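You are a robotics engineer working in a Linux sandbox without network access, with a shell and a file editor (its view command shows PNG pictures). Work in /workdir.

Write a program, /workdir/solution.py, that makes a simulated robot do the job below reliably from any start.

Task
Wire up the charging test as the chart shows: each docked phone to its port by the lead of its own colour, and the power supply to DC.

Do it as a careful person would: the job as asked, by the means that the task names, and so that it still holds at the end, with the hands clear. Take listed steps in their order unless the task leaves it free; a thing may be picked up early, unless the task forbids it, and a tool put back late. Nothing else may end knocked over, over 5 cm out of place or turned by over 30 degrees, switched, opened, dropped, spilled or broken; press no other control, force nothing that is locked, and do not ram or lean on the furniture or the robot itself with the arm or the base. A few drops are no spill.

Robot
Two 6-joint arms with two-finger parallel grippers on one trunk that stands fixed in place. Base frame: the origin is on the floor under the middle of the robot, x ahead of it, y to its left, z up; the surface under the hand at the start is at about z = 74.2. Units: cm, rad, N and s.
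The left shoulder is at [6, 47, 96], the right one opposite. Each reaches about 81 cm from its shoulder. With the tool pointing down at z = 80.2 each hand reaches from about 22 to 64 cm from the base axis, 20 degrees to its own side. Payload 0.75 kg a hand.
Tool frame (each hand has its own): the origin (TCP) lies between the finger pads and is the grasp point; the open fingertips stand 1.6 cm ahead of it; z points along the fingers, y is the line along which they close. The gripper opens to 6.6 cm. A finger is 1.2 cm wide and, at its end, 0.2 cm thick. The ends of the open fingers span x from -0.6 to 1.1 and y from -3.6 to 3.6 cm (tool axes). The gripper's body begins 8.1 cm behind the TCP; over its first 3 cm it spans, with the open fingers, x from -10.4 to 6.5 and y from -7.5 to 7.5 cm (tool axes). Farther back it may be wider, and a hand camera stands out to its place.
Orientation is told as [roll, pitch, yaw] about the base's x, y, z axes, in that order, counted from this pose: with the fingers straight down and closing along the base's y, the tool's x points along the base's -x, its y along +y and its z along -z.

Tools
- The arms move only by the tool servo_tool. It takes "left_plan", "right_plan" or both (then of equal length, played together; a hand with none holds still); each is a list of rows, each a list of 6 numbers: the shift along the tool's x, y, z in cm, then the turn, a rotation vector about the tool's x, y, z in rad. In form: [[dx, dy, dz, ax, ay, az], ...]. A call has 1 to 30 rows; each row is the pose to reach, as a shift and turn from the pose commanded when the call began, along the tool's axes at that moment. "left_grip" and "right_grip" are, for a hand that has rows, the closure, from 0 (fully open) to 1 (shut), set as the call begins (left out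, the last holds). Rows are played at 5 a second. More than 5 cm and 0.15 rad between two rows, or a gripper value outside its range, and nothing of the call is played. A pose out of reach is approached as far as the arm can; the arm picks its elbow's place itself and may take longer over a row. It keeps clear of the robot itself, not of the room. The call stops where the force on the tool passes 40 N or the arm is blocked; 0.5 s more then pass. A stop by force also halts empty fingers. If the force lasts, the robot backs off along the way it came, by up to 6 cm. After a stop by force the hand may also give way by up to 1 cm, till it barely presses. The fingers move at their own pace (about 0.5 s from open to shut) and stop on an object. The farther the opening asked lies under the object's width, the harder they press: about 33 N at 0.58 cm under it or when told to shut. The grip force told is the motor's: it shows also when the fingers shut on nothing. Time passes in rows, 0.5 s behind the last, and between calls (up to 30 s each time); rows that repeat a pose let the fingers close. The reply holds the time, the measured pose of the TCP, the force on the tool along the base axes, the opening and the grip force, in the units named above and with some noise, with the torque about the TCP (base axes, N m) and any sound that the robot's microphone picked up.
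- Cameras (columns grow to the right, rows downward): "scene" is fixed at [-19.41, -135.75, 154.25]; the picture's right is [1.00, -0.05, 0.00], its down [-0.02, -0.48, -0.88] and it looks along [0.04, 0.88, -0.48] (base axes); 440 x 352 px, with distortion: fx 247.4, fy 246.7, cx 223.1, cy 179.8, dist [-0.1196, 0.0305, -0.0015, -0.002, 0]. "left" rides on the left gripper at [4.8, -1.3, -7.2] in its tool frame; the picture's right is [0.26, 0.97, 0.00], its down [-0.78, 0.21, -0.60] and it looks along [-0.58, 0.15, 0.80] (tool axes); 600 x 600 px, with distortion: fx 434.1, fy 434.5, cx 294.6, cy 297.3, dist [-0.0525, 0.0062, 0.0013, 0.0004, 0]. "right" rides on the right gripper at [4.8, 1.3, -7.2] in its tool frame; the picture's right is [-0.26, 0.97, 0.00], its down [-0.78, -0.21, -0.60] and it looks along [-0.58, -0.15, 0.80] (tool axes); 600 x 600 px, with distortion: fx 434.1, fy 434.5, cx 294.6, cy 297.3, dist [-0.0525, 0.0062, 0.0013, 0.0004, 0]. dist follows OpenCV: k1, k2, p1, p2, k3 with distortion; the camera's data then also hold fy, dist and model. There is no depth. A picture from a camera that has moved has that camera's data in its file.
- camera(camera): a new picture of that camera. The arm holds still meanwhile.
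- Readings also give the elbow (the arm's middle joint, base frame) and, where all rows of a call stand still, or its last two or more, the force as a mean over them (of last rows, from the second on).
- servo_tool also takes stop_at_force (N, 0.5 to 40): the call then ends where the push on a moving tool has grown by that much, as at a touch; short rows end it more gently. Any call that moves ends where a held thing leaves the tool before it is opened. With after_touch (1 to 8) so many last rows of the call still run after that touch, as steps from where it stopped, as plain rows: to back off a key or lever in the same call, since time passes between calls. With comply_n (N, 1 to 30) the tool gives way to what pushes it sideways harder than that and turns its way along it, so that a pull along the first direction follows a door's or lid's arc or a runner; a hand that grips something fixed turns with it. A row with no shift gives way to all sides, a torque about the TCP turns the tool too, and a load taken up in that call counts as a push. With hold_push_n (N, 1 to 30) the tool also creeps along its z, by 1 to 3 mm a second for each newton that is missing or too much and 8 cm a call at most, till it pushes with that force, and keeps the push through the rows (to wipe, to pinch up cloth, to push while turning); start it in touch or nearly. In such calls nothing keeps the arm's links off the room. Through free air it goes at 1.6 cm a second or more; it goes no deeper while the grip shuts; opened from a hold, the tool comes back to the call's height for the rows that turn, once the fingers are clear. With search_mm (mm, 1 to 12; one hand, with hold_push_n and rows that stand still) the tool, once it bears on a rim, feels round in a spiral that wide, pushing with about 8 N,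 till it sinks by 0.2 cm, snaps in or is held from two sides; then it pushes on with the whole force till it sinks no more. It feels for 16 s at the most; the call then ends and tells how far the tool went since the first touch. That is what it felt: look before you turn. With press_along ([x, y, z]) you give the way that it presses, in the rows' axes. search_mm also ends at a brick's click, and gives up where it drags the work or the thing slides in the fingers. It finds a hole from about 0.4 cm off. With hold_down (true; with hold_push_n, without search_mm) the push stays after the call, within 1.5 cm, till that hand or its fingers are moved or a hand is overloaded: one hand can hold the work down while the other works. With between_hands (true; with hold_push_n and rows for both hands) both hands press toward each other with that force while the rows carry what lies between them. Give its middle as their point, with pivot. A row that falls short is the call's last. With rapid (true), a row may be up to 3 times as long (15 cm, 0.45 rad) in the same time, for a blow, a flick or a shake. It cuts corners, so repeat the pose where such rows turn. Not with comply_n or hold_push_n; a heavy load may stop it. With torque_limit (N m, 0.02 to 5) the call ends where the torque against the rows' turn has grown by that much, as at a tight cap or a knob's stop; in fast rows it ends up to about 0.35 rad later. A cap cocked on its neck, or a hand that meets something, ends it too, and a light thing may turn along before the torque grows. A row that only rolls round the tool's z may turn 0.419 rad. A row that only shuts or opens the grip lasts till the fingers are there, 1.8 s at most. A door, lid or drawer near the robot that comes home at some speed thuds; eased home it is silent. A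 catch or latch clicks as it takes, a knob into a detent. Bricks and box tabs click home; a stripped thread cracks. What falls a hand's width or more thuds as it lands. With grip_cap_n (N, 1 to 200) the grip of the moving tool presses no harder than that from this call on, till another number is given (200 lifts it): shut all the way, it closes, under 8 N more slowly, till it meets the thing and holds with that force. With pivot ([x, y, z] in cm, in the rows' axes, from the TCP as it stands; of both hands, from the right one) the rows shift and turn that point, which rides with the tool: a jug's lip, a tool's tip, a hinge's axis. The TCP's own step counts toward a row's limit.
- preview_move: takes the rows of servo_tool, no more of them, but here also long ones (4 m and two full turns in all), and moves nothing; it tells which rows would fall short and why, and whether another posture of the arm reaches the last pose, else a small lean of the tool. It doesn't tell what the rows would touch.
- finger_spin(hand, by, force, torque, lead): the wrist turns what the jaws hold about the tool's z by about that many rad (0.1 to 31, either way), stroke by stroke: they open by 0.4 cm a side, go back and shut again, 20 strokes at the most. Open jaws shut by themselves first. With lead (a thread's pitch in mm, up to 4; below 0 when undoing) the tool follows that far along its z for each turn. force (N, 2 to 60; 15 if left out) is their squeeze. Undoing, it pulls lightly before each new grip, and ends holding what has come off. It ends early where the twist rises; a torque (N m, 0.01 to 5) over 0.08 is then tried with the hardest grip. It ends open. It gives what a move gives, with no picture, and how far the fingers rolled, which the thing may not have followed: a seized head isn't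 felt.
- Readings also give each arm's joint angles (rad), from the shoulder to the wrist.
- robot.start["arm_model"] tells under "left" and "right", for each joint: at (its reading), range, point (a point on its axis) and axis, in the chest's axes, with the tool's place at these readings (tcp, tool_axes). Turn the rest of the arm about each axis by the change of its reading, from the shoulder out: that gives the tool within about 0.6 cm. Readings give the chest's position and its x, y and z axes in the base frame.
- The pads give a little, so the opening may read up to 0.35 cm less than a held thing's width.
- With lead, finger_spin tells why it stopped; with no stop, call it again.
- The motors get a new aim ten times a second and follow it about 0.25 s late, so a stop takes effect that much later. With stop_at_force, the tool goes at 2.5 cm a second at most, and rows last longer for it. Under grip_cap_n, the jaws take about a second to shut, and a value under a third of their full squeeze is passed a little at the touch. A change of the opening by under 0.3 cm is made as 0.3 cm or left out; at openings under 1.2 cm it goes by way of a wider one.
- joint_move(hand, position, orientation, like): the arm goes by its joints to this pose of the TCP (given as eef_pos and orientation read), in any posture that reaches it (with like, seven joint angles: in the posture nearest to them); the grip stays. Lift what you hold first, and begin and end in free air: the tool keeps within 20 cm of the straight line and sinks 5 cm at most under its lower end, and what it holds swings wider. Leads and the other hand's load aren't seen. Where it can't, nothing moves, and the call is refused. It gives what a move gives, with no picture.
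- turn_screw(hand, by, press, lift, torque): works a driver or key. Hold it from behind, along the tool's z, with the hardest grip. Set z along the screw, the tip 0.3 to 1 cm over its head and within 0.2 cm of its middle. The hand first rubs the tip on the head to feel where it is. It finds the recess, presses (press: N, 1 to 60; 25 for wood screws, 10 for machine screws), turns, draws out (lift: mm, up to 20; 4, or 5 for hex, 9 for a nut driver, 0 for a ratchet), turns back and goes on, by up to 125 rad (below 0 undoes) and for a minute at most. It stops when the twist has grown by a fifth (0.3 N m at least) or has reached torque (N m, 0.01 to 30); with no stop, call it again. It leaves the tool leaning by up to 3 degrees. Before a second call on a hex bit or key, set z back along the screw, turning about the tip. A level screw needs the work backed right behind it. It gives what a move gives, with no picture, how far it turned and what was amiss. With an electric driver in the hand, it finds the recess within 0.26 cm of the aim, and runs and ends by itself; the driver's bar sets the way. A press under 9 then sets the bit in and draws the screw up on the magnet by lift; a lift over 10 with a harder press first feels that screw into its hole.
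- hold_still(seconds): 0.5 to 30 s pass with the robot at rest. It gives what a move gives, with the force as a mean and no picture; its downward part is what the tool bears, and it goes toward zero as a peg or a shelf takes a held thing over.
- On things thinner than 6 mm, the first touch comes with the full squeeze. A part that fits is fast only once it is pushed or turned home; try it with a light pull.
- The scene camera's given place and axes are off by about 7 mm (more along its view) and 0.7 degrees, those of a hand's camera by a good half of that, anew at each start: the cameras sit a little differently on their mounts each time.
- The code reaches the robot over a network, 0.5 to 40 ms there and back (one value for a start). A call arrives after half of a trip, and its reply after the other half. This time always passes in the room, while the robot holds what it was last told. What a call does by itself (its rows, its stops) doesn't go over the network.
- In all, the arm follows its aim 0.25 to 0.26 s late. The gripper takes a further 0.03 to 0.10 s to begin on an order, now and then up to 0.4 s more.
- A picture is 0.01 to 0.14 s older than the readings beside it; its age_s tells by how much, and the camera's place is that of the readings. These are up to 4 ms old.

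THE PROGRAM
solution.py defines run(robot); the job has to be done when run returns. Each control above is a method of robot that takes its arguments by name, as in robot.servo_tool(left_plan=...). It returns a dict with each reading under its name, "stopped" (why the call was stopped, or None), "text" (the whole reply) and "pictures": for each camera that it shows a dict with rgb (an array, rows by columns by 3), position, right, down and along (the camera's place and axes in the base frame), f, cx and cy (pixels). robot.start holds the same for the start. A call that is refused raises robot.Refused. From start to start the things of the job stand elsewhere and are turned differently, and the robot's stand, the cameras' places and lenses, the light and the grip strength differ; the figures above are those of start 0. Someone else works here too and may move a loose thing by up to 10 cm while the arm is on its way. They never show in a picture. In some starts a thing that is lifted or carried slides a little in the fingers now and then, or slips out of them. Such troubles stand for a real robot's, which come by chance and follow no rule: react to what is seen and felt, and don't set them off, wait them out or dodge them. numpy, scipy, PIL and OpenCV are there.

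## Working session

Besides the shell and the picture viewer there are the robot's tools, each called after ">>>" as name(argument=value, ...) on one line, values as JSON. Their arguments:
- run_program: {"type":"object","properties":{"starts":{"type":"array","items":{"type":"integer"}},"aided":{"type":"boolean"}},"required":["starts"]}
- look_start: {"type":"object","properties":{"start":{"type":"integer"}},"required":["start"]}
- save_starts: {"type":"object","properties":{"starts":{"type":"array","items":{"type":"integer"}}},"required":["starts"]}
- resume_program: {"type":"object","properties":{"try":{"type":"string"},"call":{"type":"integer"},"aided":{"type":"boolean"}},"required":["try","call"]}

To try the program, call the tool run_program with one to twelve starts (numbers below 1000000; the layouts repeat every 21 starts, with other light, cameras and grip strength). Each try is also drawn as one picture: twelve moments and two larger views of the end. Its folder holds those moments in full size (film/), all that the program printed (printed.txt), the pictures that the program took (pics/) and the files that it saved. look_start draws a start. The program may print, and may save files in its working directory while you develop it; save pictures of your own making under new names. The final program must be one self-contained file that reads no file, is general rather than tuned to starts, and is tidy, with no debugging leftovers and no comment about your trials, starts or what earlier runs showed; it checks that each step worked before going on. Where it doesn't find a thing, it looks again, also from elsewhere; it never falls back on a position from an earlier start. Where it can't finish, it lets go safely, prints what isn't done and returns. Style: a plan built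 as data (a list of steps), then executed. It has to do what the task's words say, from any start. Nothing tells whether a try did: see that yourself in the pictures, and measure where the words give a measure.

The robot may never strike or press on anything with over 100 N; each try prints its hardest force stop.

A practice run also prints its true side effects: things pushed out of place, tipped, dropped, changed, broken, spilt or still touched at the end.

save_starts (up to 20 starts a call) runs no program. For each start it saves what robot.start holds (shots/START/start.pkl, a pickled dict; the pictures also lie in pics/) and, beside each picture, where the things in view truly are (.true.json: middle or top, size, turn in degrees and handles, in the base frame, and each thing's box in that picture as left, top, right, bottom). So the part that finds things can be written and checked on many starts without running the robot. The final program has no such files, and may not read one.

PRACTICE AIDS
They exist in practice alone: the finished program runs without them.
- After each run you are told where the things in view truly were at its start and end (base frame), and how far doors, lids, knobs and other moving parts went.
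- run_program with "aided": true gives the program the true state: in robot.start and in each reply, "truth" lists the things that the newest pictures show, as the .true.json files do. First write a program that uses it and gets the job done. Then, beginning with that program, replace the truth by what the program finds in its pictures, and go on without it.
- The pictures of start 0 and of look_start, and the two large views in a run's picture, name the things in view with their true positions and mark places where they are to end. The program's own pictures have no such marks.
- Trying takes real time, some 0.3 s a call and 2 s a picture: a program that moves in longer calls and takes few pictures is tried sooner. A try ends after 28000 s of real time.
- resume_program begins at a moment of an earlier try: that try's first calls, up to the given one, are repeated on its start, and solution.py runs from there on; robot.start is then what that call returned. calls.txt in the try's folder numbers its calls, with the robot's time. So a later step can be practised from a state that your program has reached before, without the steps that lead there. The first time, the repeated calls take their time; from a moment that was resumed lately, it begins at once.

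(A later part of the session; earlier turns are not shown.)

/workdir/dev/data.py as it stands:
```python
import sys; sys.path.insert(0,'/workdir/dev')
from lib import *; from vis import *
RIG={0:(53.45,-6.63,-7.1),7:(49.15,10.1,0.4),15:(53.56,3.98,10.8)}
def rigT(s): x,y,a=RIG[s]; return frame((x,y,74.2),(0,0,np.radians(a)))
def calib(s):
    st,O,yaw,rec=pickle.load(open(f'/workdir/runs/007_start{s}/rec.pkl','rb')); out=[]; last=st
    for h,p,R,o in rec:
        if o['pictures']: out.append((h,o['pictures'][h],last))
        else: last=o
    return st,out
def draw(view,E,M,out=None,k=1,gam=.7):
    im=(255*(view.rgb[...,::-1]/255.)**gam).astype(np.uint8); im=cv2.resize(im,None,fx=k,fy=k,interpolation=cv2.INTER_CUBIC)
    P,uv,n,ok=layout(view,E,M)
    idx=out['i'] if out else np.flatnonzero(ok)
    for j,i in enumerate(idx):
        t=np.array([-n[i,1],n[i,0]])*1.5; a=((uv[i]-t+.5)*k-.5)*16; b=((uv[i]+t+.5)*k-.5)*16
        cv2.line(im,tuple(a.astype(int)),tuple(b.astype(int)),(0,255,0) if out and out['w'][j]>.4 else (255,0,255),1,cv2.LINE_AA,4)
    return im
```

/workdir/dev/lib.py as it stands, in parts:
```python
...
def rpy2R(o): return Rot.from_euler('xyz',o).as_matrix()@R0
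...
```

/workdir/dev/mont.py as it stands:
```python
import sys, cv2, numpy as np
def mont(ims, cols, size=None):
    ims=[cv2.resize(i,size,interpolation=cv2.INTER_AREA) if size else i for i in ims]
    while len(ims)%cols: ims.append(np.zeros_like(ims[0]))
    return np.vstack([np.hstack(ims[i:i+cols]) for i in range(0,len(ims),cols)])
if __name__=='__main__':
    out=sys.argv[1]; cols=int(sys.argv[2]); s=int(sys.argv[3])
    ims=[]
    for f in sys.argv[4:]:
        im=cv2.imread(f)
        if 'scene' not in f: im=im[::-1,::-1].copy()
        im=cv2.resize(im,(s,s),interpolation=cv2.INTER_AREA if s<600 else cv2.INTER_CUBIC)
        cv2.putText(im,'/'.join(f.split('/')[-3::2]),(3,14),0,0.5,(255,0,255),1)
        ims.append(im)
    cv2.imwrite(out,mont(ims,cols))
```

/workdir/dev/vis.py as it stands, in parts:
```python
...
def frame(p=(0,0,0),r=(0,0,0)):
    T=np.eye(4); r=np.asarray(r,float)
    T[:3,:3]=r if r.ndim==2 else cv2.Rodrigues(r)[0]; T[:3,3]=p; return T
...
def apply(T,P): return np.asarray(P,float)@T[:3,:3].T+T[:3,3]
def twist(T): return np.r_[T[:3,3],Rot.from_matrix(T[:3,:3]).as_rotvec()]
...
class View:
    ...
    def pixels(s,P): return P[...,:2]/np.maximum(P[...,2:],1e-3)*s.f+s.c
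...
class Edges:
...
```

View /workdir/dev/z.png

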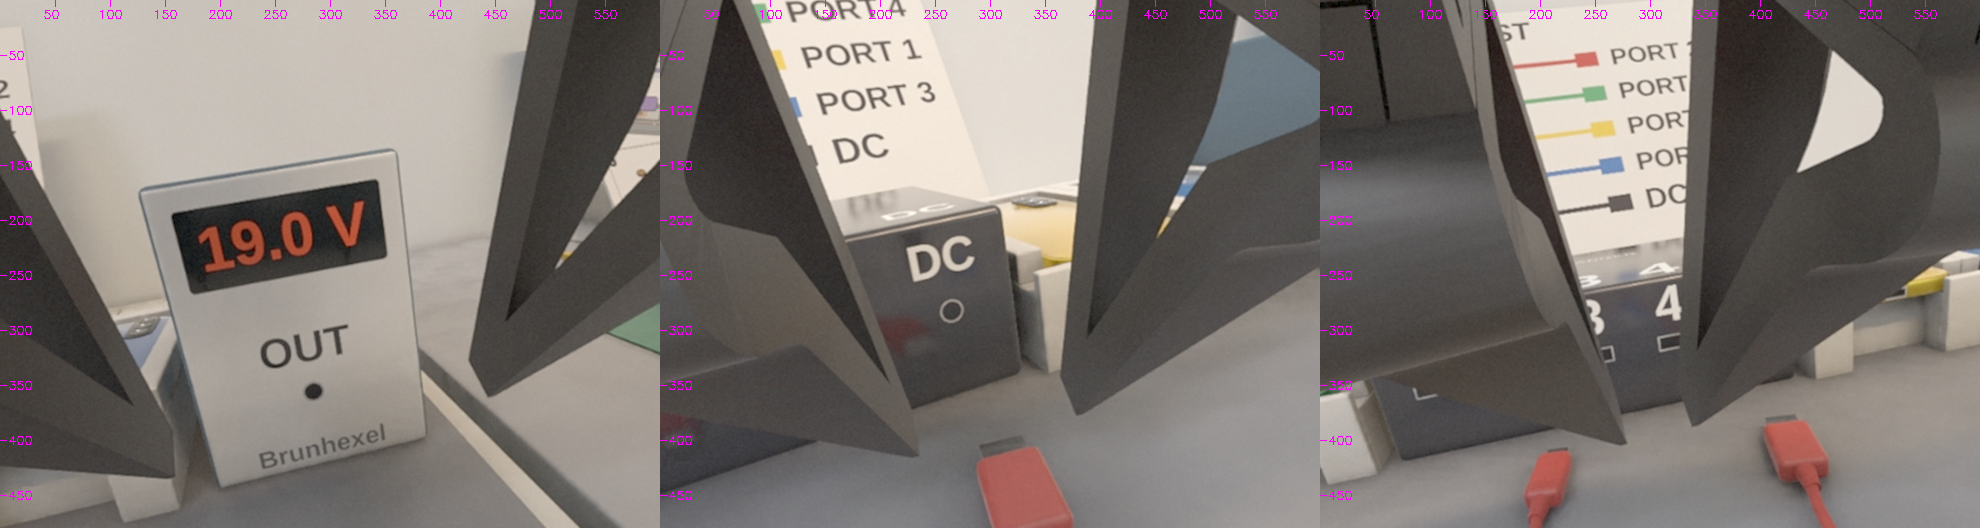

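```bash
cd /workdir/dev; cat >> data.py <<'E'
def pics(log):
    out=[]; last=None
    for n,k,o in log:
        if 'left_width' in o: last=o
        for h,p in o['pictures'].items():
            if h!='scene': out.append((h,p,last))
    return out
def tcp(o,h): return frame(o[h+'_eef_pos'],rpy2R(o[h+'_orientation']))
E
cat > ba2.py <<'E'
from data import *
from scipy.optimize import least_squares
from mont import mont
a=pics(pickle.load(open('../runs/004_start0/log.pkl','rb'))); b=pics(pickle.load(open('../runs/005_start0/log.pkl','rb')))
h,p,o=a[1]; v=View(p); Mt=inv(inv(tcp(o,h))@v.told); assert h=='right'
obs={6.56:[(157,404),(159,434),(0,100),(0,424),(427,327),(443,361),(480,0),(600,250)],3.29:[(229,380),(235,415),(65,0),(0,372),(365,343),(380,378),(393,0),(600,260)],1.38:[(268,372),(278,403),(150,10),(48,343),(328,352),(340,388),(338,0),(500,275)]}
def r(x):
    xa,xb,zt,xf,xo,yo,y0=x[:7]; out=[]
    for w,c in obs.items():
        for k,s in((0,1),(4,-1)):
            P=np.array([(xa,0,zt),(xb,0,zt),(xf,0,-4),(xo,yo,-2),(xb,.2,zt)]); P[:,1]=s*(P[:,1]+w/2+y0); u=v.pixels(apply(Mt,P)+x[7:10]); cc=np.array(c[k:k+4])
            cr=lambda a,b,q:((b-a)[0]*(q-a)[1]-(b-a)[1]*(q-a)[0])/np.linalg.norm(b-a)
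            out+=[*(u[0]-cc[0]),*(u[1]-cc[1]),cr(u[0],u[2],cc[2]),cr(u[4],u[3],cc[3])]
    return np.r_[out,x[7:10]/.1]
s=least_squares(r,[-.6,.6,1.6,-2,2,2,0,0,0,0]); print(np.round(s.x,2),np.round(s.fun,0))
par=dict(zip('xa xb zt xf xo yo y0'.split(),s.x)); par.update(xc=par['xb'],yc=.2)
def fingers(p,w):
    it=[]
    for s in(1,-1):
        f=lambda x,y,z:np.array([x,s*(y+w/2+p['y0']),z]); A=f(p['xa'],0,p['zt']);B=f(p['xb'],0,p['zt']);F=f(p['xf'],0,-4);O=f(p['xo'],p['yo'],-2);C=f(p['xc'],p['yc'],p['zt'])
        L=lambda a,b,t0,t1:(a+t0*(b-a),a+t1*(b-a))
        it+=[(*L(A,B,.15,.85),-s*Y+.3*Z,STEP,5,'tip'),(*L(A,F,.02,.9),-s*Y-.2*X,STEP,20,'front'),(*L(C,O,.04,.85),X+s*.5*Y,STEP,14,'outer')]
    return Edges(it)
D=[(0,)+x for x in a[2:]+b[2:]]
for s in range(40):
    st=pickle.load(open(f'../shots/{s}/start.pkl','rb')); D+=[(s,h,st['pictures'][h],st) for h in('left','right')]
V=[View(d[2]) for d in D]; M0=[inv(inv(tcp(d[3],d[1]))@v.told) for d,v in zip(D,V)]; Ms=list(M0); names=list(par); cov=np.diag([.25]*3+[.005]*3)**2
W=[d[3][d[1]+'_width'] for d in D]
for it in range(6):
    A=np.eye(len(names))/.3**2; bb=np.zeros(len(names)); stat={}; ims=[]; offs=[]
    for j,v in enumerate(V):
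        E=fingers(par,W[j]); dP=np.array([(fingers({**par,k:par[k]+1e-4},W[j]).P-E.P)/1e-4 for k in names])
        M,C,out=fit(v,E,M0[j],cov,reach=30 if it<2 else 0,sig=(6,4,3,2) if it<3 else (2,1.5,1.2),M=None if it<2 else Ms[j],noise=.7); Ms[j]=M
        i=out['i']; P=apply(M,E.P[i]); J=jac(v,P,out['n']); Jp=np.einsum('nk,pnk->np',J[:,:3]@M[:3,:3],dP[:,i]); w=out['w']; W0=np.linalg.inv(cov); x0=twist(M@inv(M0[j]))
        Hcc=J.T@(J*w[:,None])+W0; Hpc=Jp.T@(J*w[:,None]); S=Hpc@np.linalg.inv(Hcc); g=1 if D[j][0] or j>=len(D)-80 else .5
        A+=g*(Jp.T@(Jp*w[:,None])-S@Hpc.T); bb+=g*(Jp.T@(w*out['r'])-S@(J.T@(w*out['r'])-W0@x0)); offs.append(np.r_[x0[:3],np.degrees(x0[3:]),w.mean(),W[j]])
        for t,ww,rr in zip(E.tag[i],w,out['r']): stat.setdefault(t,[]).append((ww,rr))
        if it==5: ims.append(draw(v,E,M,out))
    d=np.linalg.solve(A,bb); par={k:par[k]+dd for k,dd in zip(names,d)}
print({k:float(round(v,3)) for k,v in par.items()})
print(' '.join(f'{t}:{len(a)},{np.mean(np.array(a)[:,0]):.2f},{np.sqrt(np.average(np.array(a)[:,1]**2,weights=np.array(a)[:,0])):.2f}' for t,a in stat.items()))
offs=np.array(offs); np.set_printoptions(precision=2,suppress=True); print(offs[-80::2].mean(0),offs[-80::2].std(0),offs[-79::2].mean(0),offs[-79::2].std(0),offs[:,6].min(),sep='\n')
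print(offs[[j for j in range(len(D)-80) if D[j][1]=='right']][::2])
cv2.imwrite('z.png',mont([ims[i] for i in (3,13,len(D)-80+int(np.argmin(offs[-80:,6])))],3))
E
python3 ba2.py
```

```text
Traceback (most recent call last):
  File "/workdir/dev/ba2.py", line 5, in <module>
    h,p,o=a[1]; v=View(p); Mt=inv(inv(tcp(o,h))@v.told); assert h=='right'
                                                                ^^^^^^^^^^
AssertionError
```

View /workdir/dev/z.png

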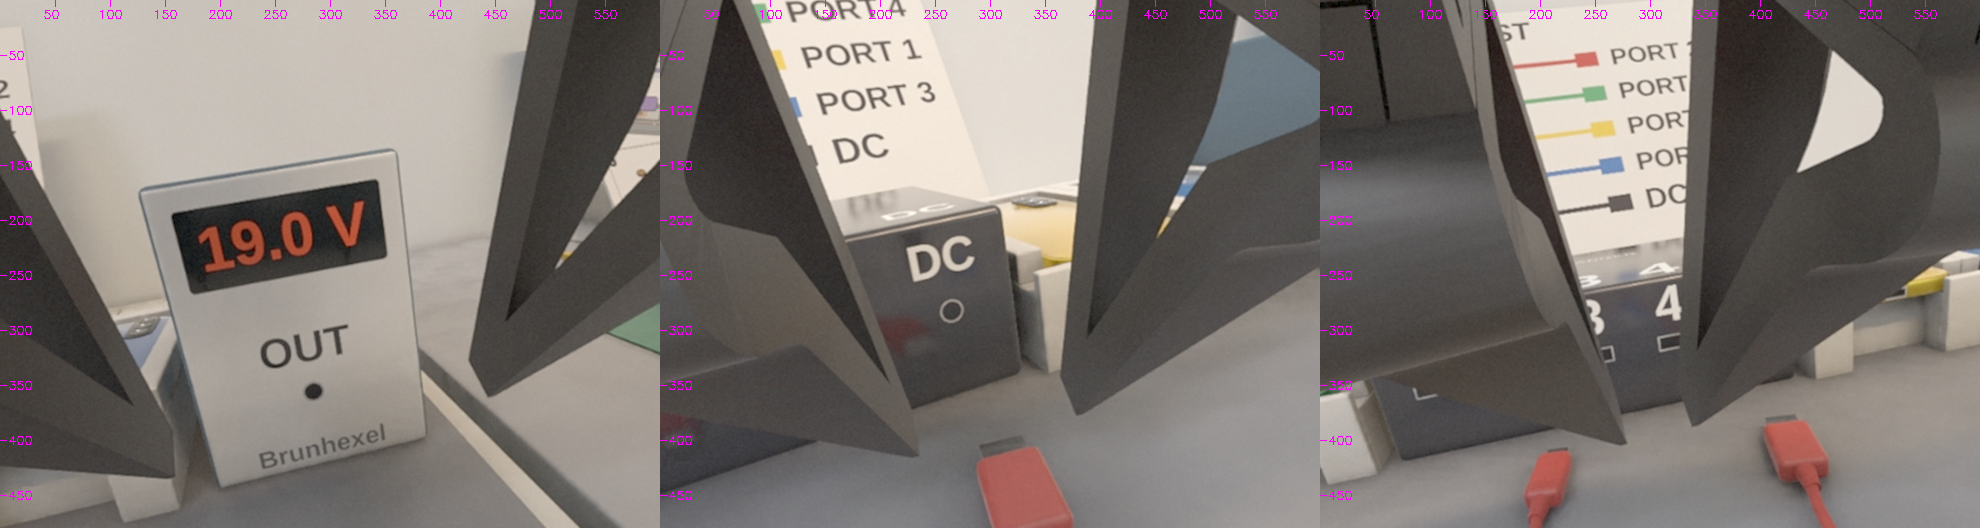

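```bash
cd /workdir/dev; sed -i 's/h,p,o=a\[1\]/h,p,o=a[0]/' ba2.py; python3 ba2.py
```

```text
[-0.88  0.13  3.41 -2.12  1.42  1.7   0.52 -0.15  0.03 -0.02] [ -5.  -7.  -5.  -1.  -0.  -2.  -8.   7. -10.   3.  -9. -19. -15.   2.
 -16.   2. -25.   2.   0.   3.  -2.  -0.  -2.  18. -20.   2. -22.   5.
 -18.   1.   5.   2.   5.  -2.   3.  -4.  -1.   0.  -0.]
{'xa': -0.892, 'xb': 0.75, 'zt': 3.004, 'xf': -2.066, 'xo': 1.662, 'yo': 0.978, 'y0': 0.479, 'xc': 0.436, 'yc': -0.511}
tip:1040,0.52,0.60 front:4149,0.63,0.57 outer:2884,0.62,0.45
[ 0.07  0.06 -0.09  0.3  -1.06  0.7   0.66  6.6 ]
[0.24 0.24 0.37 0.25 0.38 0.43 0.03 0.01]
[-0.16 -0.03  0.01  0.35  1.04 -0.73  0.61  6.6 ]
[0.24 0.23 0.4  0.31 0.35 0.53 0.07 0.01]
0.27313378431592883
[[-0.21  0.05  0.05  0.01  0.88 -0.95  0.68  6.59]
 [ 0.17  0.11 -0.58  0.77 -0.61  0.63  0.32  1.38]
 [-0.2   0.11  0.07  0.1   0.8  -0.97  0.64  6.56]
 [-0.2   0.07  0.12 -0.05  0.67 -0.96  0.62  6.56]
 [-0.09  0.18  0.23  0.4  -0.49 -0.13  0.56  3.29]
 [-0.11  0.13  0.11  0.2  -0.47  0.01  0.52  3.35]
 [-0.1   0.33  0.55  0.81 -0.72  0.53  0.46  1.59]
 [ 0.17  0.39 -0.55 -0.12 -0.57  0.47  0.3   1.59]]
```

```bash
cd /workdir/dev; sed -n 1,14p ba2.py > t3.py; cat >> t3.py <<'E'
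print(np.round(r(np.array([-.35,.85,1.6,-2,2,2,0,0,0,0]))[:36].reshape(6,6))); print(np.round(inv(Mt),2))
E
python3 t3.py
```

```text
[[  4. -27.   6.  -7. -47.  19.]
 [  2. -12.   8.  -5.  10. -47.]
 [  4. -20.   7.  -7. -77.  46.]
 [  2. -13.   5.  -5.  20. -24.]
 [  5. -21.   7.  -6. -67.  53.]
 [  1. -14.   5.  -5.  26. -39.]]
[[ 0.26  0.78 -0.58  4.82]
 [-0.97  0.21 -0.15  1.3 ]
 [ 0.    0.6   0.8  -7.27]
 [ 0.    0.    0.    1.  ]]
```

```bash
cd /workdir/dev; sed -n 1,6p ba2.py > t3.py; cat >> t3.py <<'E'
x0=np.array([-.35,0,1.6,.85,0,1.6,-2,0,-4,2,2,-2,0,0,0])
def r(x):
    out=[]
    for w,c in obs.items():
        for k,s in((0,1),(4,-1)):
            P=x[:12].reshape(4,3).copy(); P[:,1]=s*(P[:,1]+w/2); u=v.pixels(apply(Mt,P)+x[12:]); cc=np.array(c[k:k+4])
            cr=lambda a,b,q:((b-a)[0]*(q-a)[1]-(b-a)[1]*(q-a)[0])/np.linalg.norm(b-a)
            out+=[*(u[0]-cc[0]),*(u[1]-cc[1]),cr(u[0],u[2],cc[2]),cr(u[1],u[3],cc[3])]
    return np.r_[out,(x-x0)/[.3,.1,.1,.3,.1,.1,3,3,.01,3,3,.01,.1,.1,.1]]
s=least_squares(r,x0,loss='soft_l1'); print(np.round(s.x.reshape(-1,3),2)); print(np.round(s.fun[:36].reshape(6,6)))
E
python3 t3.py
```

```text
[[-0.11  0.03  1.71]
 [ 0.82  0.02  1.62]
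 [-2.67  0.72 -4.  ]
 [ 1.46  1.8  -2.  ]
 [-0.13  0.16  0.06]]
[[ -1.  -9.  -1.  -1.   0.  -4.]
 [  0.   4.   2.   1.   0. -21.]
 [ -1.  -2.  -0.  -1. -10.   0.]
 [  0.   3.  -1.   0.   0.  17.]
 [  1.  -3.  -0.   1.   1.   0.]
 [ -0.   3.  -1.   0.  -1.  -4.]]
```

```bash
cd /workdir/dev; python3 - <<'E'
s=open('ba2.py').read()
a=s.index('obs={'); b=s.index('D=[(0,)')
s=s[:a]+'''par=dict(xa=-.11,ya=0.,za=1.65,xb=.82,yb=0.,zb=1.62,xf=-2.67,yf=.72,xo=1.46,yo=1.8,xc=.82,yc=0.05,xd=-.11,yd=0.)
def fingers(p,w):
    it=[]
    for s in(1,-1):
        f=lambda x,y,z:np.array([x,s*(y+w/2),z]); A=f(p['xa'],p['ya'],p['za']);B=f(p['xb'],p['yb'],p['zb']);F=f(p['xf'],p['yf'],-4);O=f(p['xo'],p['yo'],-2);C=f(p['xc'],p['yc'],1.6);D=f(p['xd'],p['yd'],1.6)
        L=lambda a,b,t0,t1:(a+t0*(b-a),a+t1*(b-a))
        it+=[(*L(A,B,.25,.9),-s*Y+.3*Z,STEP,5,'tip'),(*L(D,F,.04,.65),-s*Y-.2*X,STEP,16,'front'),(*L(C,O,.04,.6),X+s*.5*Y,STEP,12,'outer')]
    return Edges(it)
'''+s[b:]
s=s.replace("for s in range(40):","D=[d for d in D if d[3][d[1]+'_width']>3]\nfor s in range(40):").replace('range(6)','range(8)').replace('it==5','it==7').replace('(3,13,','(3,len(D)-85,')
open('ba2.py','w').write(s)
E
python3 ba2.py
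```

```text
{'xa': 0.658, 'ya': 0.036, 'za': 1.752, 'xb': 1.38, 'yb': -0.088, 'zb': 1.293, 'xf': -2.12, 'yf': 0.529, 'xo': 1.587, 'yo': 1.621, 'xc': 0.837, 'yc': 0.145, 'xd': -0.178, 'yd': 0.01}
tip:980,0.13,0.83 front:3136,0.65,0.34 outer:2352,0.72,0.28
[-0.01  0.08 -0.03  0.    0.02  0.01  0.62  6.6 ]
[0.26 0.25 0.33 0.14 0.28 0.4  0.02 0.01]
[-0.1  -0.03  0.02  0.03  0.02 -0.    0.57  6.6 ]
[0.27 0.25 0.31 0.16 0.33 0.59 0.06 0.01]
0.41922791730732156
[[-0.12  0.04  0.09 -0.32 -0.15 -0.45  0.68  6.59]
 [-0.1   0.13  0.14 -0.19 -0.24 -0.34  0.6   6.56]
 [-0.16  0.11  0.17 -0.16 -0.14 -0.35  0.61  6.56]
 [-0.38 -0.08 -0.65  0.07  0.59  0.5   0.62  3.29]
 [-0.38 -0.09 -0.66 -0.04  0.59  0.62  0.63  3.35]]
```

View /workdir/dev/z.png

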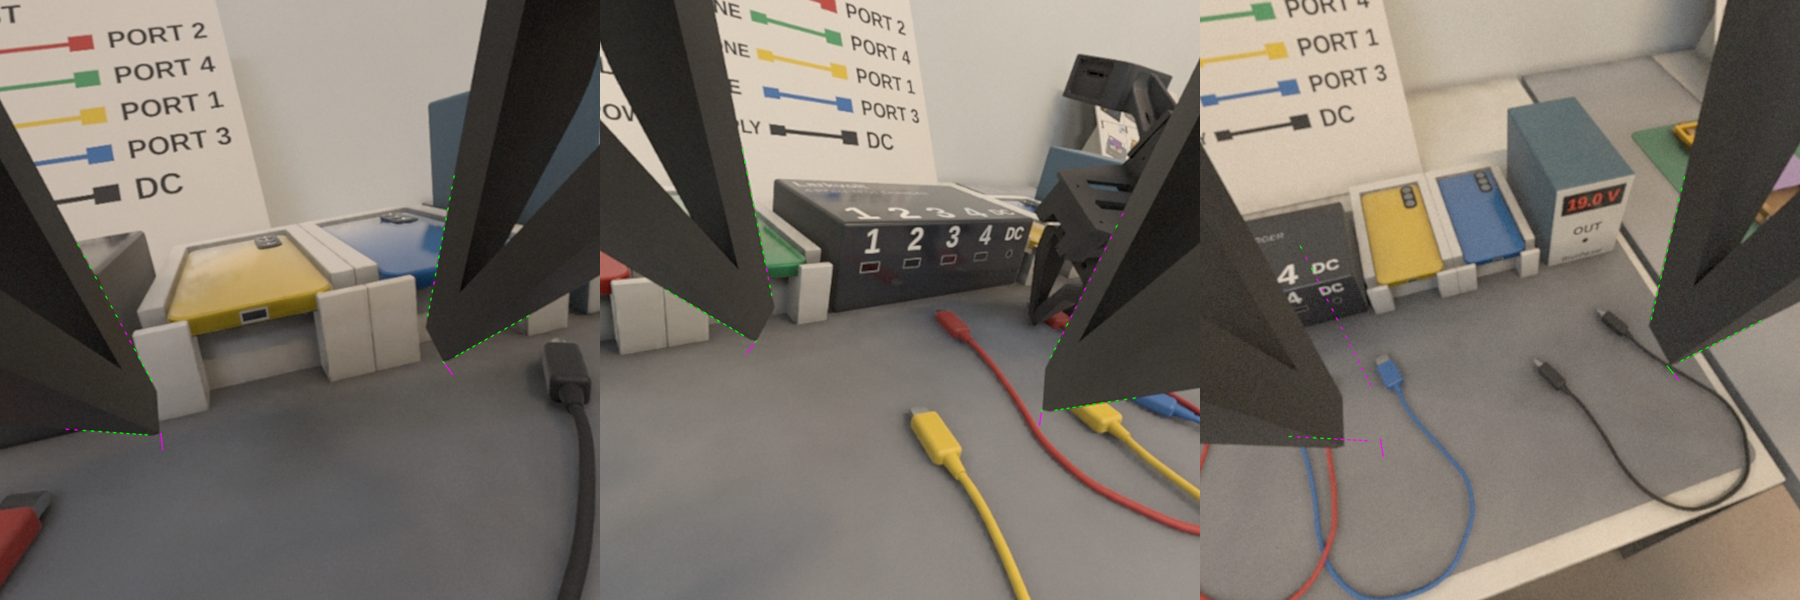

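```bash
cd /workdir/dev; python3 - <<'E'
s=open('ba2.py').read()
s=s.replace("A=f(p['xa'],p['ya'],p['za']);B=f(p['xb'],p['yb'],p['zb'])","A=f(-.1,p['ya'],p['za']);B=f(.85,p['yb'],p['zb'])").replace("_width']>3]","_width']>6]").replace("np.eye(len(names))/.3**2; bb=np.zeros(len(names))","np.eye(len(names))/.05**2; bb=np.array([P0[k]-par[k] for k in names])/.05**2").replace("V=[View","P0=dict(par)\nV=[View").replace('xf=-2.67,yf=.72,xo=1.46,yo=1.8','xf=-2.2,yf=.55,xo=1.58,yo=1.62').replace('yc=0.05','yc=.14')
open('ba2.py','w').write(s)
E
python3 ba2.py
```

```text
{'xa': -0.11, 'ya': -0.009, 'za': 1.621, 'xb': 0.82, 'yb': 0.004, 'zb': 1.647, 'xf': -2.116, 'yf': 0.51, 'xo': 1.577, 'yo': 1.622, 'xc': 0.829, 'yc': 0.139, 'xd': -0.155, 'yd': -0.02}
tip:950,0.68,0.31 front:3040,0.64,0.35 outer:2280,0.72,0.27
[-0.02  0.08 -0.05 -0.    0.04  0.03  0.71  6.6 ]
[0.25 0.26 0.33 0.15 0.24 0.42 0.04 0.01]
[-0.1  -0.02 -0.    0.03  0.02  0.01  0.64  6.6 ]
[0.26 0.25 0.33 0.16 0.28 0.54 0.09 0.01]
0.37917952432464114
[[-0.12  0.07  0.07 -0.2  -0.22 -0.26  0.74  6.59]
 [-0.1   0.1   0.07 -0.26 -0.28 -0.28  0.69  6.56]
 [-0.16  0.1   0.11 -0.18 -0.15 -0.31  0.71  6.56]]
```

```bash
cd /workdir; ls; ls dev runs; cat dev/lib.py; cat dev/vis.py
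```

```text
dev
pics
runs
shots
solution.py
start0
dev:
__pycache__
an1.py
an2.py
an3.py
an4.py
an5.py
ba0.py
ba1.py
ba2.py
data.py
lib.py
m1.png
m2.png
m3.png
m4.png
mont.py
plot.py
res1.pkl
res2.pkl
t1.py
t2.py
t3.py
vis.py
z.png
zoom.py

runs:
002_start1
004_start0
005_start0
006_start0
007_start0
007_start15
007_start7
008_start0
009_start0
010_start0
import numpy as np, pickle, os, time
from scipy.spatial.transform import Rotation as Rot
R0=np.diag([-1.,1,-1])
def rpy2R(o): return Rot.from_euler('xyz',o).as_matrix()@R0
def R2rpy(R): return Rot.from_matrix(R@R0.T).as_euler('xyz')
def toolR(yaw,tilt):
    "yaw about z, fingers tilted forward by tilt (deg)"
    return Rot.from_euler('z',yaw,degrees=True).as_matrix()@Rot.from_euler('y',-tilt,degrees=True).as_matrix()@R0
class Bot:
    def __init__(s,robot):
        s.r=robot; s.last=robot.start; s.log=[('start',{},robot.start)]
    def call(s,name,**k):
        o=getattr(s.r,name)(**k); s.log.append((name,k,o))
        if 'left_eef_pos' in o: s.last=o
        return o
    def pose(s,h): return np.array(s.last[h+'_eef_pos'],float), rpy2R(s.last[h+'_orientation'])
    def rows(s,h,p,R,step=3.,rstep=.1,hold=1):
        p0,Rm=s.pose(h); d=Rm.T@(np.array(p)-p0); w=Rot.from_matrix(Rm.T@R).as_rotvec()
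        n=int(max(1,np.ceil(np.linalg.norm(d)/step),np.ceil(np.linalg.norm(w)/rstep)))
        rows=[list(map(float,np.r_[d,w]*(i+1)/n)) for i in range(n)]
        return rows+[rows[-1]]*hold
    def go(s,h,p,R,grip=None,n=1,step=3.,**k):
        for i in range(n):
            a={h+'_plan':s.rows(h,p,R,step)}
            if grip is not None: a[h+'_grip']=grip
            o=s.call('servo_tool',**a,**k)
            p1,R1=s.pose(h)
            print(len(s.log)-1,h,'t',o['t'],'err',np.round(p1-p,2),np.round(np.degrees(Rot.from_matrix(R1@R.T).as_rotvec()),1),'F',o[h+'_ft_force'],'w',o[h+'_width'],o['stopped'],list(o['pictures']))
        return o
    def cam(s,h): return s.call('camera',camera=h)
    def save(s,name='log.pkl'): pickle.dump(s.log,open(name,'wb'))
class Kin:
    def __init__(s,m,chest=(0,0,96.)):
        k=[i for i,a in enumerate(m['axis']) if np.linalg.norm(a)>.5]; s.k=k
        s.q0=np.array(m['at'])[k]; s.ax=np.array(m['axis'])[k]; s.ax/=np.linalg.norm(s.ax,axis=1)[:,None]
        s.pt=np.array(m['point'])[k]+chest; s.tcp=np.array(m['tcp'])+chest; s.R=Rot.from_matrix(np.array(m['tool_axes']).T).as_matrix(); s.rng=np.array(m['range'])[k]
    def fk(s,q):
        R=np.eye(3); t=np.zeros(3); A=[];P=[]
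        for a,p,d in zip(s.ax,s.pt,q-s.q0):
            A.append(R@a); P.append(R@p+t); r=Rot.from_rotvec(a*d).as_matrix(); t=t+R@(p-r@p); R=R@r
        p=R@s.tcp+t; A=np.array(A); J=np.vstack([np.cross(A,p-np.array(P)).T,A.T])
        return p,R@s.R,J
    def ik(s,p,R,q):
        q=np.array(q,float)
        for i in range(30):
            p1,R1,J=s.fk(q); e=np.r_[p-p1,Rot.from_matrix(R@R1.T).as_rotvec()]
            if np.abs(e).max()<1e-6: break
            q=q+np.clip(np.linalg.solve(J,e),-.3,.3)
        return q
import numpy as np, cv2
from scipy.spatial.transform import Rotation as Rot

def unit(v):
    v=np.asarray(v,float); return v/(np.linalg.norm(v,axis=-1,keepdims=True)+1e-12)
def frame(p=(0,0,0),r=(0,0,0)):
    T=np.eye(4); r=np.asarray(r,float)
    T[:3,:3]=r if r.ndim==2 else cv2.Rodrigues(r)[0]; T[:3,3]=p; return T
def inv(T): return frame(-T[:3,:3].T@T[:3,3],T[:3,:3].T)
def apply(T,P): return np.asarray(P,float)@T[:3,:3].T+T[:3,3]
def twist(T): return np.r_[T[:3,3],Rot.from_matrix(T[:3,:3]).as_rotvec()]
def untwist(x): return frame(x[:3],x[3:])

class View:
    def __init__(s,pic):
        h,w=pic['rgb'].shape[:2]
        K=np.array([[pic['f'],0,pic['cx']],[0,pic.get('fy',pic['f']),pic['cy']],[0,0,1.]])
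        mx,my=cv2.initUndistortRectifyMap(K,np.asarray(pic.get('dist',np.zeros(5)),float),None,K,(w,h),cv2.CV_32FC1)
        s.rgb=np.ascontiguousarray(cv2.remap(np.ascontiguousarray(pic['rgb']),mx,my,cv2.INTER_CUBIC,borderMode=cv2.BORDER_REPLICATE)[::-1,::-1])
        s.f=K[[0,1],[0,1]]; s.c=np.array([w-1-pic['cx'],h-1-pic['cy']]); s.size=np.array([w,h])
        axes=np.array([-np.asarray(pic['right']),-np.asarray(pic['down']),pic['along']]).T
        s.told=frame(pic['position'],Rot.from_matrix(axes).as_matrix())
        s.light=np.log(s.rgb.astype(np.float32).mean(2)+20); s._m={}
    def pixels(s,P): return P[...,:2]/np.maximum(P[...,2:],1e-3)*s.f+s.c
    def rays(s,uv):
        uv=np.asarray(uv,float); return np.concatenate([(uv-s.c)/s.f,np.ones(uv.shape[:-1]+(1,))],-1)
    def maps(s,blur):
        if blur not in s._m:
            g=cv2.GaussianBlur(s.light,(0,0),blur)
            gx=cv2.Sobel(g,-1,1,0,scale=blur/8); gy=cv2.Sobel(g,-1,0,1,scale=blur/8)
            k=blur**2/4
            s._m[blur]=np.dstack([gx,gy,cv2.Sobel(g,-1,2,0,scale=k),cv2.Sobel(g,-1,1,1,scale=k),cv2.Sobel(g,-1,0,2,scale=k)])
        return s._m[blur]

def sample(img,uv):
    u=uv[...,0].astype(np.float32); v=uv[...,1].astype(np.float32)
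    if img.ndim==3 and img.shape[2]>4: return np.dstack([sample(np.ascontiguousarray(img[...,:2]),uv),sample(np.ascontiguousarray(img[...,2:]),uv)])
    return cv2.remap(img,u,v,cv2.INTER_LINEAR)
STEP,RIDGE,GROOVE,ANY=0,1,2,3
class Edges:
    def __init__(s,items):
        "items: (a, b, bright side, kind, n samples, tag)"
        P=[];T=[];S=[];K=[];G=[]
        for i,(a,b,side,kind,n,tag) in enumerate(items):
            a,b=np.array(a,float),np.array(b,float); t=(np.arange(n)+.5)/n
            P.append(a+t[:,None]*(b-a)); T+=[unit(b-a)]*n; S+=[side]*n; K+=[kind]*n; G+=[tag]*n
        s.P=np.vstack(P); s.T=np.array(T); s.S=np.array(S,float); s.kind=np.array(K); s.tag=np.array(G)

def layout(view,E,M):
    "M: model->camera"
    P=apply(M,E.P); uv=view.pixels(P)
    t=view.pixels(P+.01*E.T@M[:3,:3].T)-uv; ln=np.linalg.norm(t,axis=1); t=unit(t); n=np.c_[-t[:,1],t[:,0]]
    side=view.pixels(P+.01*E.S@M[:3,:3].T)-uv
    n*=np.where((n*side).sum(1)<0,-1,1)[:,None]
    ok=(P[:,2]>2)&((uv>4)&(uv<view.size-5)).all(1)&(ln*P[:,2]/view.f[0]>.002)
    return P,uv,n,ok
def response(m,n,kind):
    nx,ny=n[:,0,None],n[:,1,None]
    step=m[...,0]*nx+m[...,1]*ny; cross=np.abs(m[...,1]*nx-m[...,0]*ny)
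    ridge=-(m[...,2]*nx*nx+2*m[...,3]*nx*ny+m[...,4]*ny*ny)
    k=kind[:,None]
    return np.select([k==STEP,k==ANY,k==RIDGE],[step-.7*cross,np.abs(step)-.7*cross,ridge],-ridge)
def jac(view,P,n):
    "change of the offset along n for a twist of the points in the camera frame"
    g=np.c_[n*view.f/P[:,2:],-(n*view.f*P[:,:2]).sum(1)/P[:,2]**2]
    return np.c_[g,np.cross(P,g)]
def peaks(view,uv,n,kind,reach,blur=1.):
    k=np.arange(-reach-1,reach+2); t=np.c_[-n[:,1],n[:,0]]; m=view.maps(blur)
    at=uv[:,None]+k[None,:,None]*n[:,None]
    r=response(sum(sample(m,at+d*t[:,None]) for d in(-1.5,0,1.5))/3,n,kind)
    a,b,c=r[:,:-2],r[:,1:-1],r[:,2:]
    top=(b>a)&(b>=c)&(b>.008)
    off=k[1:-1]+np.where(top,.5*(a-c)/np.minimum(a-2*b+c,-1e-9),0)
    return off,np.where(top,b*b/(b*b+.025**2),0)
def shift_search(view,uv,n,kind,reach):
    st=2; g=np.arange(-reach,reach+1,st); d=np.stack(np.meshgrid(g,g),-1).reshape(-1,2)
    r=response(sample(view.maps(2.),uv[:,None]+d[None]),n,kind)
    sc=(np.maximum(r,0)**2/(r*r+.04**2)).mean(0); 
    i=np.argmax(sc*(1-.25*(d*d).sum(1)/reach**2)); return d[i],sc[i]
def fit(view,E,M0,cov,visible=None,reach=0,sig=(6,4,2.5,1.5,1,1),noise=1.5,M=None):
    """cov: 6x6 of twist applied on the left of M0 (camera frame)."""
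    M=M0.copy() if M is None else M; W0=np.linalg.inv(cov); H=W0
    if reach:
        P,uv,n,ok=layout(view,E,M)
        if visible is not None: ok&=visible(M,uv)
        if ok.sum()>5:
            d,_=shift_search(view,uv[ok],n[ok],E.kind[ok],reach)
            J=np.vstack([jac(view,P[ok],np.tile(e,(ok.sum(),1))) for e in np.eye(2)]); r=np.repeat(d,ok.sum())
            M=untwist(np.linalg.solve(J.T@J/len(r)*4+W0,J.T@r/len(r)*4))@M
    out=None
    for s in sig:
        P,uv,n,ok=layout(view,E,M)
        if visible is not None: ok&=visible(M,uv)
        if ok.sum()<4: return M0,cov,None
        i=np.flatnonzero(ok); J=jac(view,P[i],n[i]); off,st=peaks(view,uv[i],n[i],E.kind[i],int(2.5*s+1))
        x=np.zeros(6); x0=twist(M@inv(M0))
        for _ in range(4):
            p=st*np.exp(-.5*((off-(J@x)[:,None])/s)**2); tot=p.sum(1)
            r=(p*off).sum(1)/(tot+1e-9); w=tot/(tot+.3)
            H=J.T@(J*w[:,None])/(noise*s)**2+W0
            x=np.linalg.solve(H,J.T@(w*r)/(noise*s)**2-W0@x0)
        M=untwist(x)@M; out=dict(i=i,w=w,uv=uv[i]+r[:,None]*n[i],n=n[i],r=r-J@x)
    return M,np.linalg.inv(H),out

def hidden(boxes,eye,P):
    d=P-eye; d=np.where(np.abs(d)<1e-9,1e-9,d)
    a=(boxes[:,None,0]+.1-eye)/d; b=(boxes[:,None,1]-.1-eye)/d
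    t0=np.minimum(a,b).max(2); t1=np.maximum(a,b).min(2)
    return ((t0<t1)&(t0<1)&(t1>0)).any(0)

PAR=dict(sw=.5,sh=.23,px=-.38,pin=2.5,pout=4.48,pl=4.48,ph=3.74,pz0=0.,rx=1.24,rin=3.47,rh=4.1,rb=14.32,rbb=15.3,cx=.1,cl=9.16,cr=-9.16,ch=6.05,cz0=0.,cb=11.2,p1=7.05,p2=3.55,p3=0.05,p4=-3.45,dc=-6.95,pz=3.0,pw=.73,pph=.33,dr=.33,
  ox=0.1,oy=-33.7,oz=3.2,orr=.32,sl=-29.36,sr=-38.02,st=11.47,sz0=0.,sb=16,dl=-30.2,drr=-37.2,dt=10.5,db=7.7,fb=3.0,bx=1.5)
X,Y,Z=np.eye(3)
def rig(p):
    globals().update(p); it=[]
    def rect(x,y0,y1,z0,z1,kind,ny,nz,tag,sg=1):
        m=.12*min(y1-y0,z1-z0)
        it.extend([((x,y0+m,z0),(x,y1-m,z0),sg*Z,kind,ny,tag),((x,y0+m,z1),(x,y1-m,z1),-sg*Z,kind,ny,tag),((x,y0,z0+m),(x,y0,z1-m),sg*Y,kind,nz,tag),((x,y1,z0+m),(x,y1,z1-m),-sg*Y,kind,nz,tag)])
    def ring(x,y,z,r,kind,tag):
        for a in np.arange(12)*np.pi/6:
            o=np.array([0,np.cos(a),np.sin(a)]); t=np.cross(X,o)*.01; c=np.array([x,y,z])+r*o; it.append((c-t,c+t,o,kind,1,tag))
    for y in(23.5,14.5,-14.5,-23.5):
        rect(0,y-sw,y+sw,3.4-sh,3.4+sh,RIDGE,5,3,'sock')
        it.append(((0,y-2.2,fb),(0,y+2.2,fb),Z,ANY,6,'phbot'))
        it.append(((rb,y-3,rh),(rb,y+3,rh),X,STEP,5,'back'))
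        for s in(1,-1):
            it.append(((px,y+s*(pin+.1),pz0),(px,y+s*(pout-.1),pz0),Z,STEP,4,'postbot'))
            it.append(((px,y+s*pin,.2),(px,y+s*pin,3.5),s*Y,ANY,6,'postin'))
            it.append(((px,y+s*(pin+.1),ph),(px,y+s*(pout-.1),ph),Z,ANY,3,'posttop'))
            it.append(((rx+.3,y+s*rin,rh),(rb-.5,y+s*rin,rh),s*Y,STEP,9,'rail'))
            if abs(y+s*4.5)==19:
                if s>0:
                    it.append(((px,y+4.5,.2),(px,y+4.5,3.5),Y,GROOVE,6,'seam')); it.append(((rx+.3,y+4.5,rh),(rb,y+4.5,rh),Y,GROOVE,6,'seam2'))
            else: it.append(((px,y+s*pl,.2),(px,y+s*pl,3.5),-s*Y,ANY,6,'postout'))
    for y in(p1,p2,p3,p4): rect(cx,y-pw,y+pw,pz-pph,pz+pph,RIDGE,6,3,'port')
    ring(cx,dc,pz,dr,RIDGE,'dc')
    it.append(((cx,cr+.3,cz0),(cx,cl-.3,cz0),-Z,STEP,20,'cbot'))
    it.append(((cx,cr+.3,ch),(cx,cl-.3,ch),Z,STEP,20,'ctop'))
    it.append(((cb,cr+.3,ch),(cb,cl-.3,ch),Z,STEP,14,'cback'))
    for y,s in((cl,1),(cr,-1)): it.append(((cx+.5,y,ch),(cb-.5,y,ch),s*Y,STEP,8,'cside'))
    ring(ox,oy,oz,orr,STEP,'out')
    rect(ox,drr,dl,db,dt,STEP,8,4,'disp',-1)
    it.append(((ox,sr+.3,sz0),(ox,sl-.3,sz0),Z,STEP,10,'sbot'))
    it.append(((ox,sr+.3,st),(ox,sl-.3,st),-Z,ANY,8,'stop'))
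    for y,s in((sl,1),(sr,-1)): it.append(((ox,y,.3),(ox,y,st-.3),-s*Y,ANY,12,'sside'))
    boxes=[((cx,cr,0),(cb,cl,ch)),((ox,sr,0),(sb,sl,st))]
    for s in(1,-1):
        boxes.append(((1.3,min(s*10,s*28),0),(15.3,max(s*10,s*28),3.8)))
        for a,b in((10,12),(17,21),(26,28)): boxes.append(((px,min(s*a,s*b),0),(1.3,max(s*a,s*b),3.7)))
    return Edges(it),np.array(boxes,float)
```

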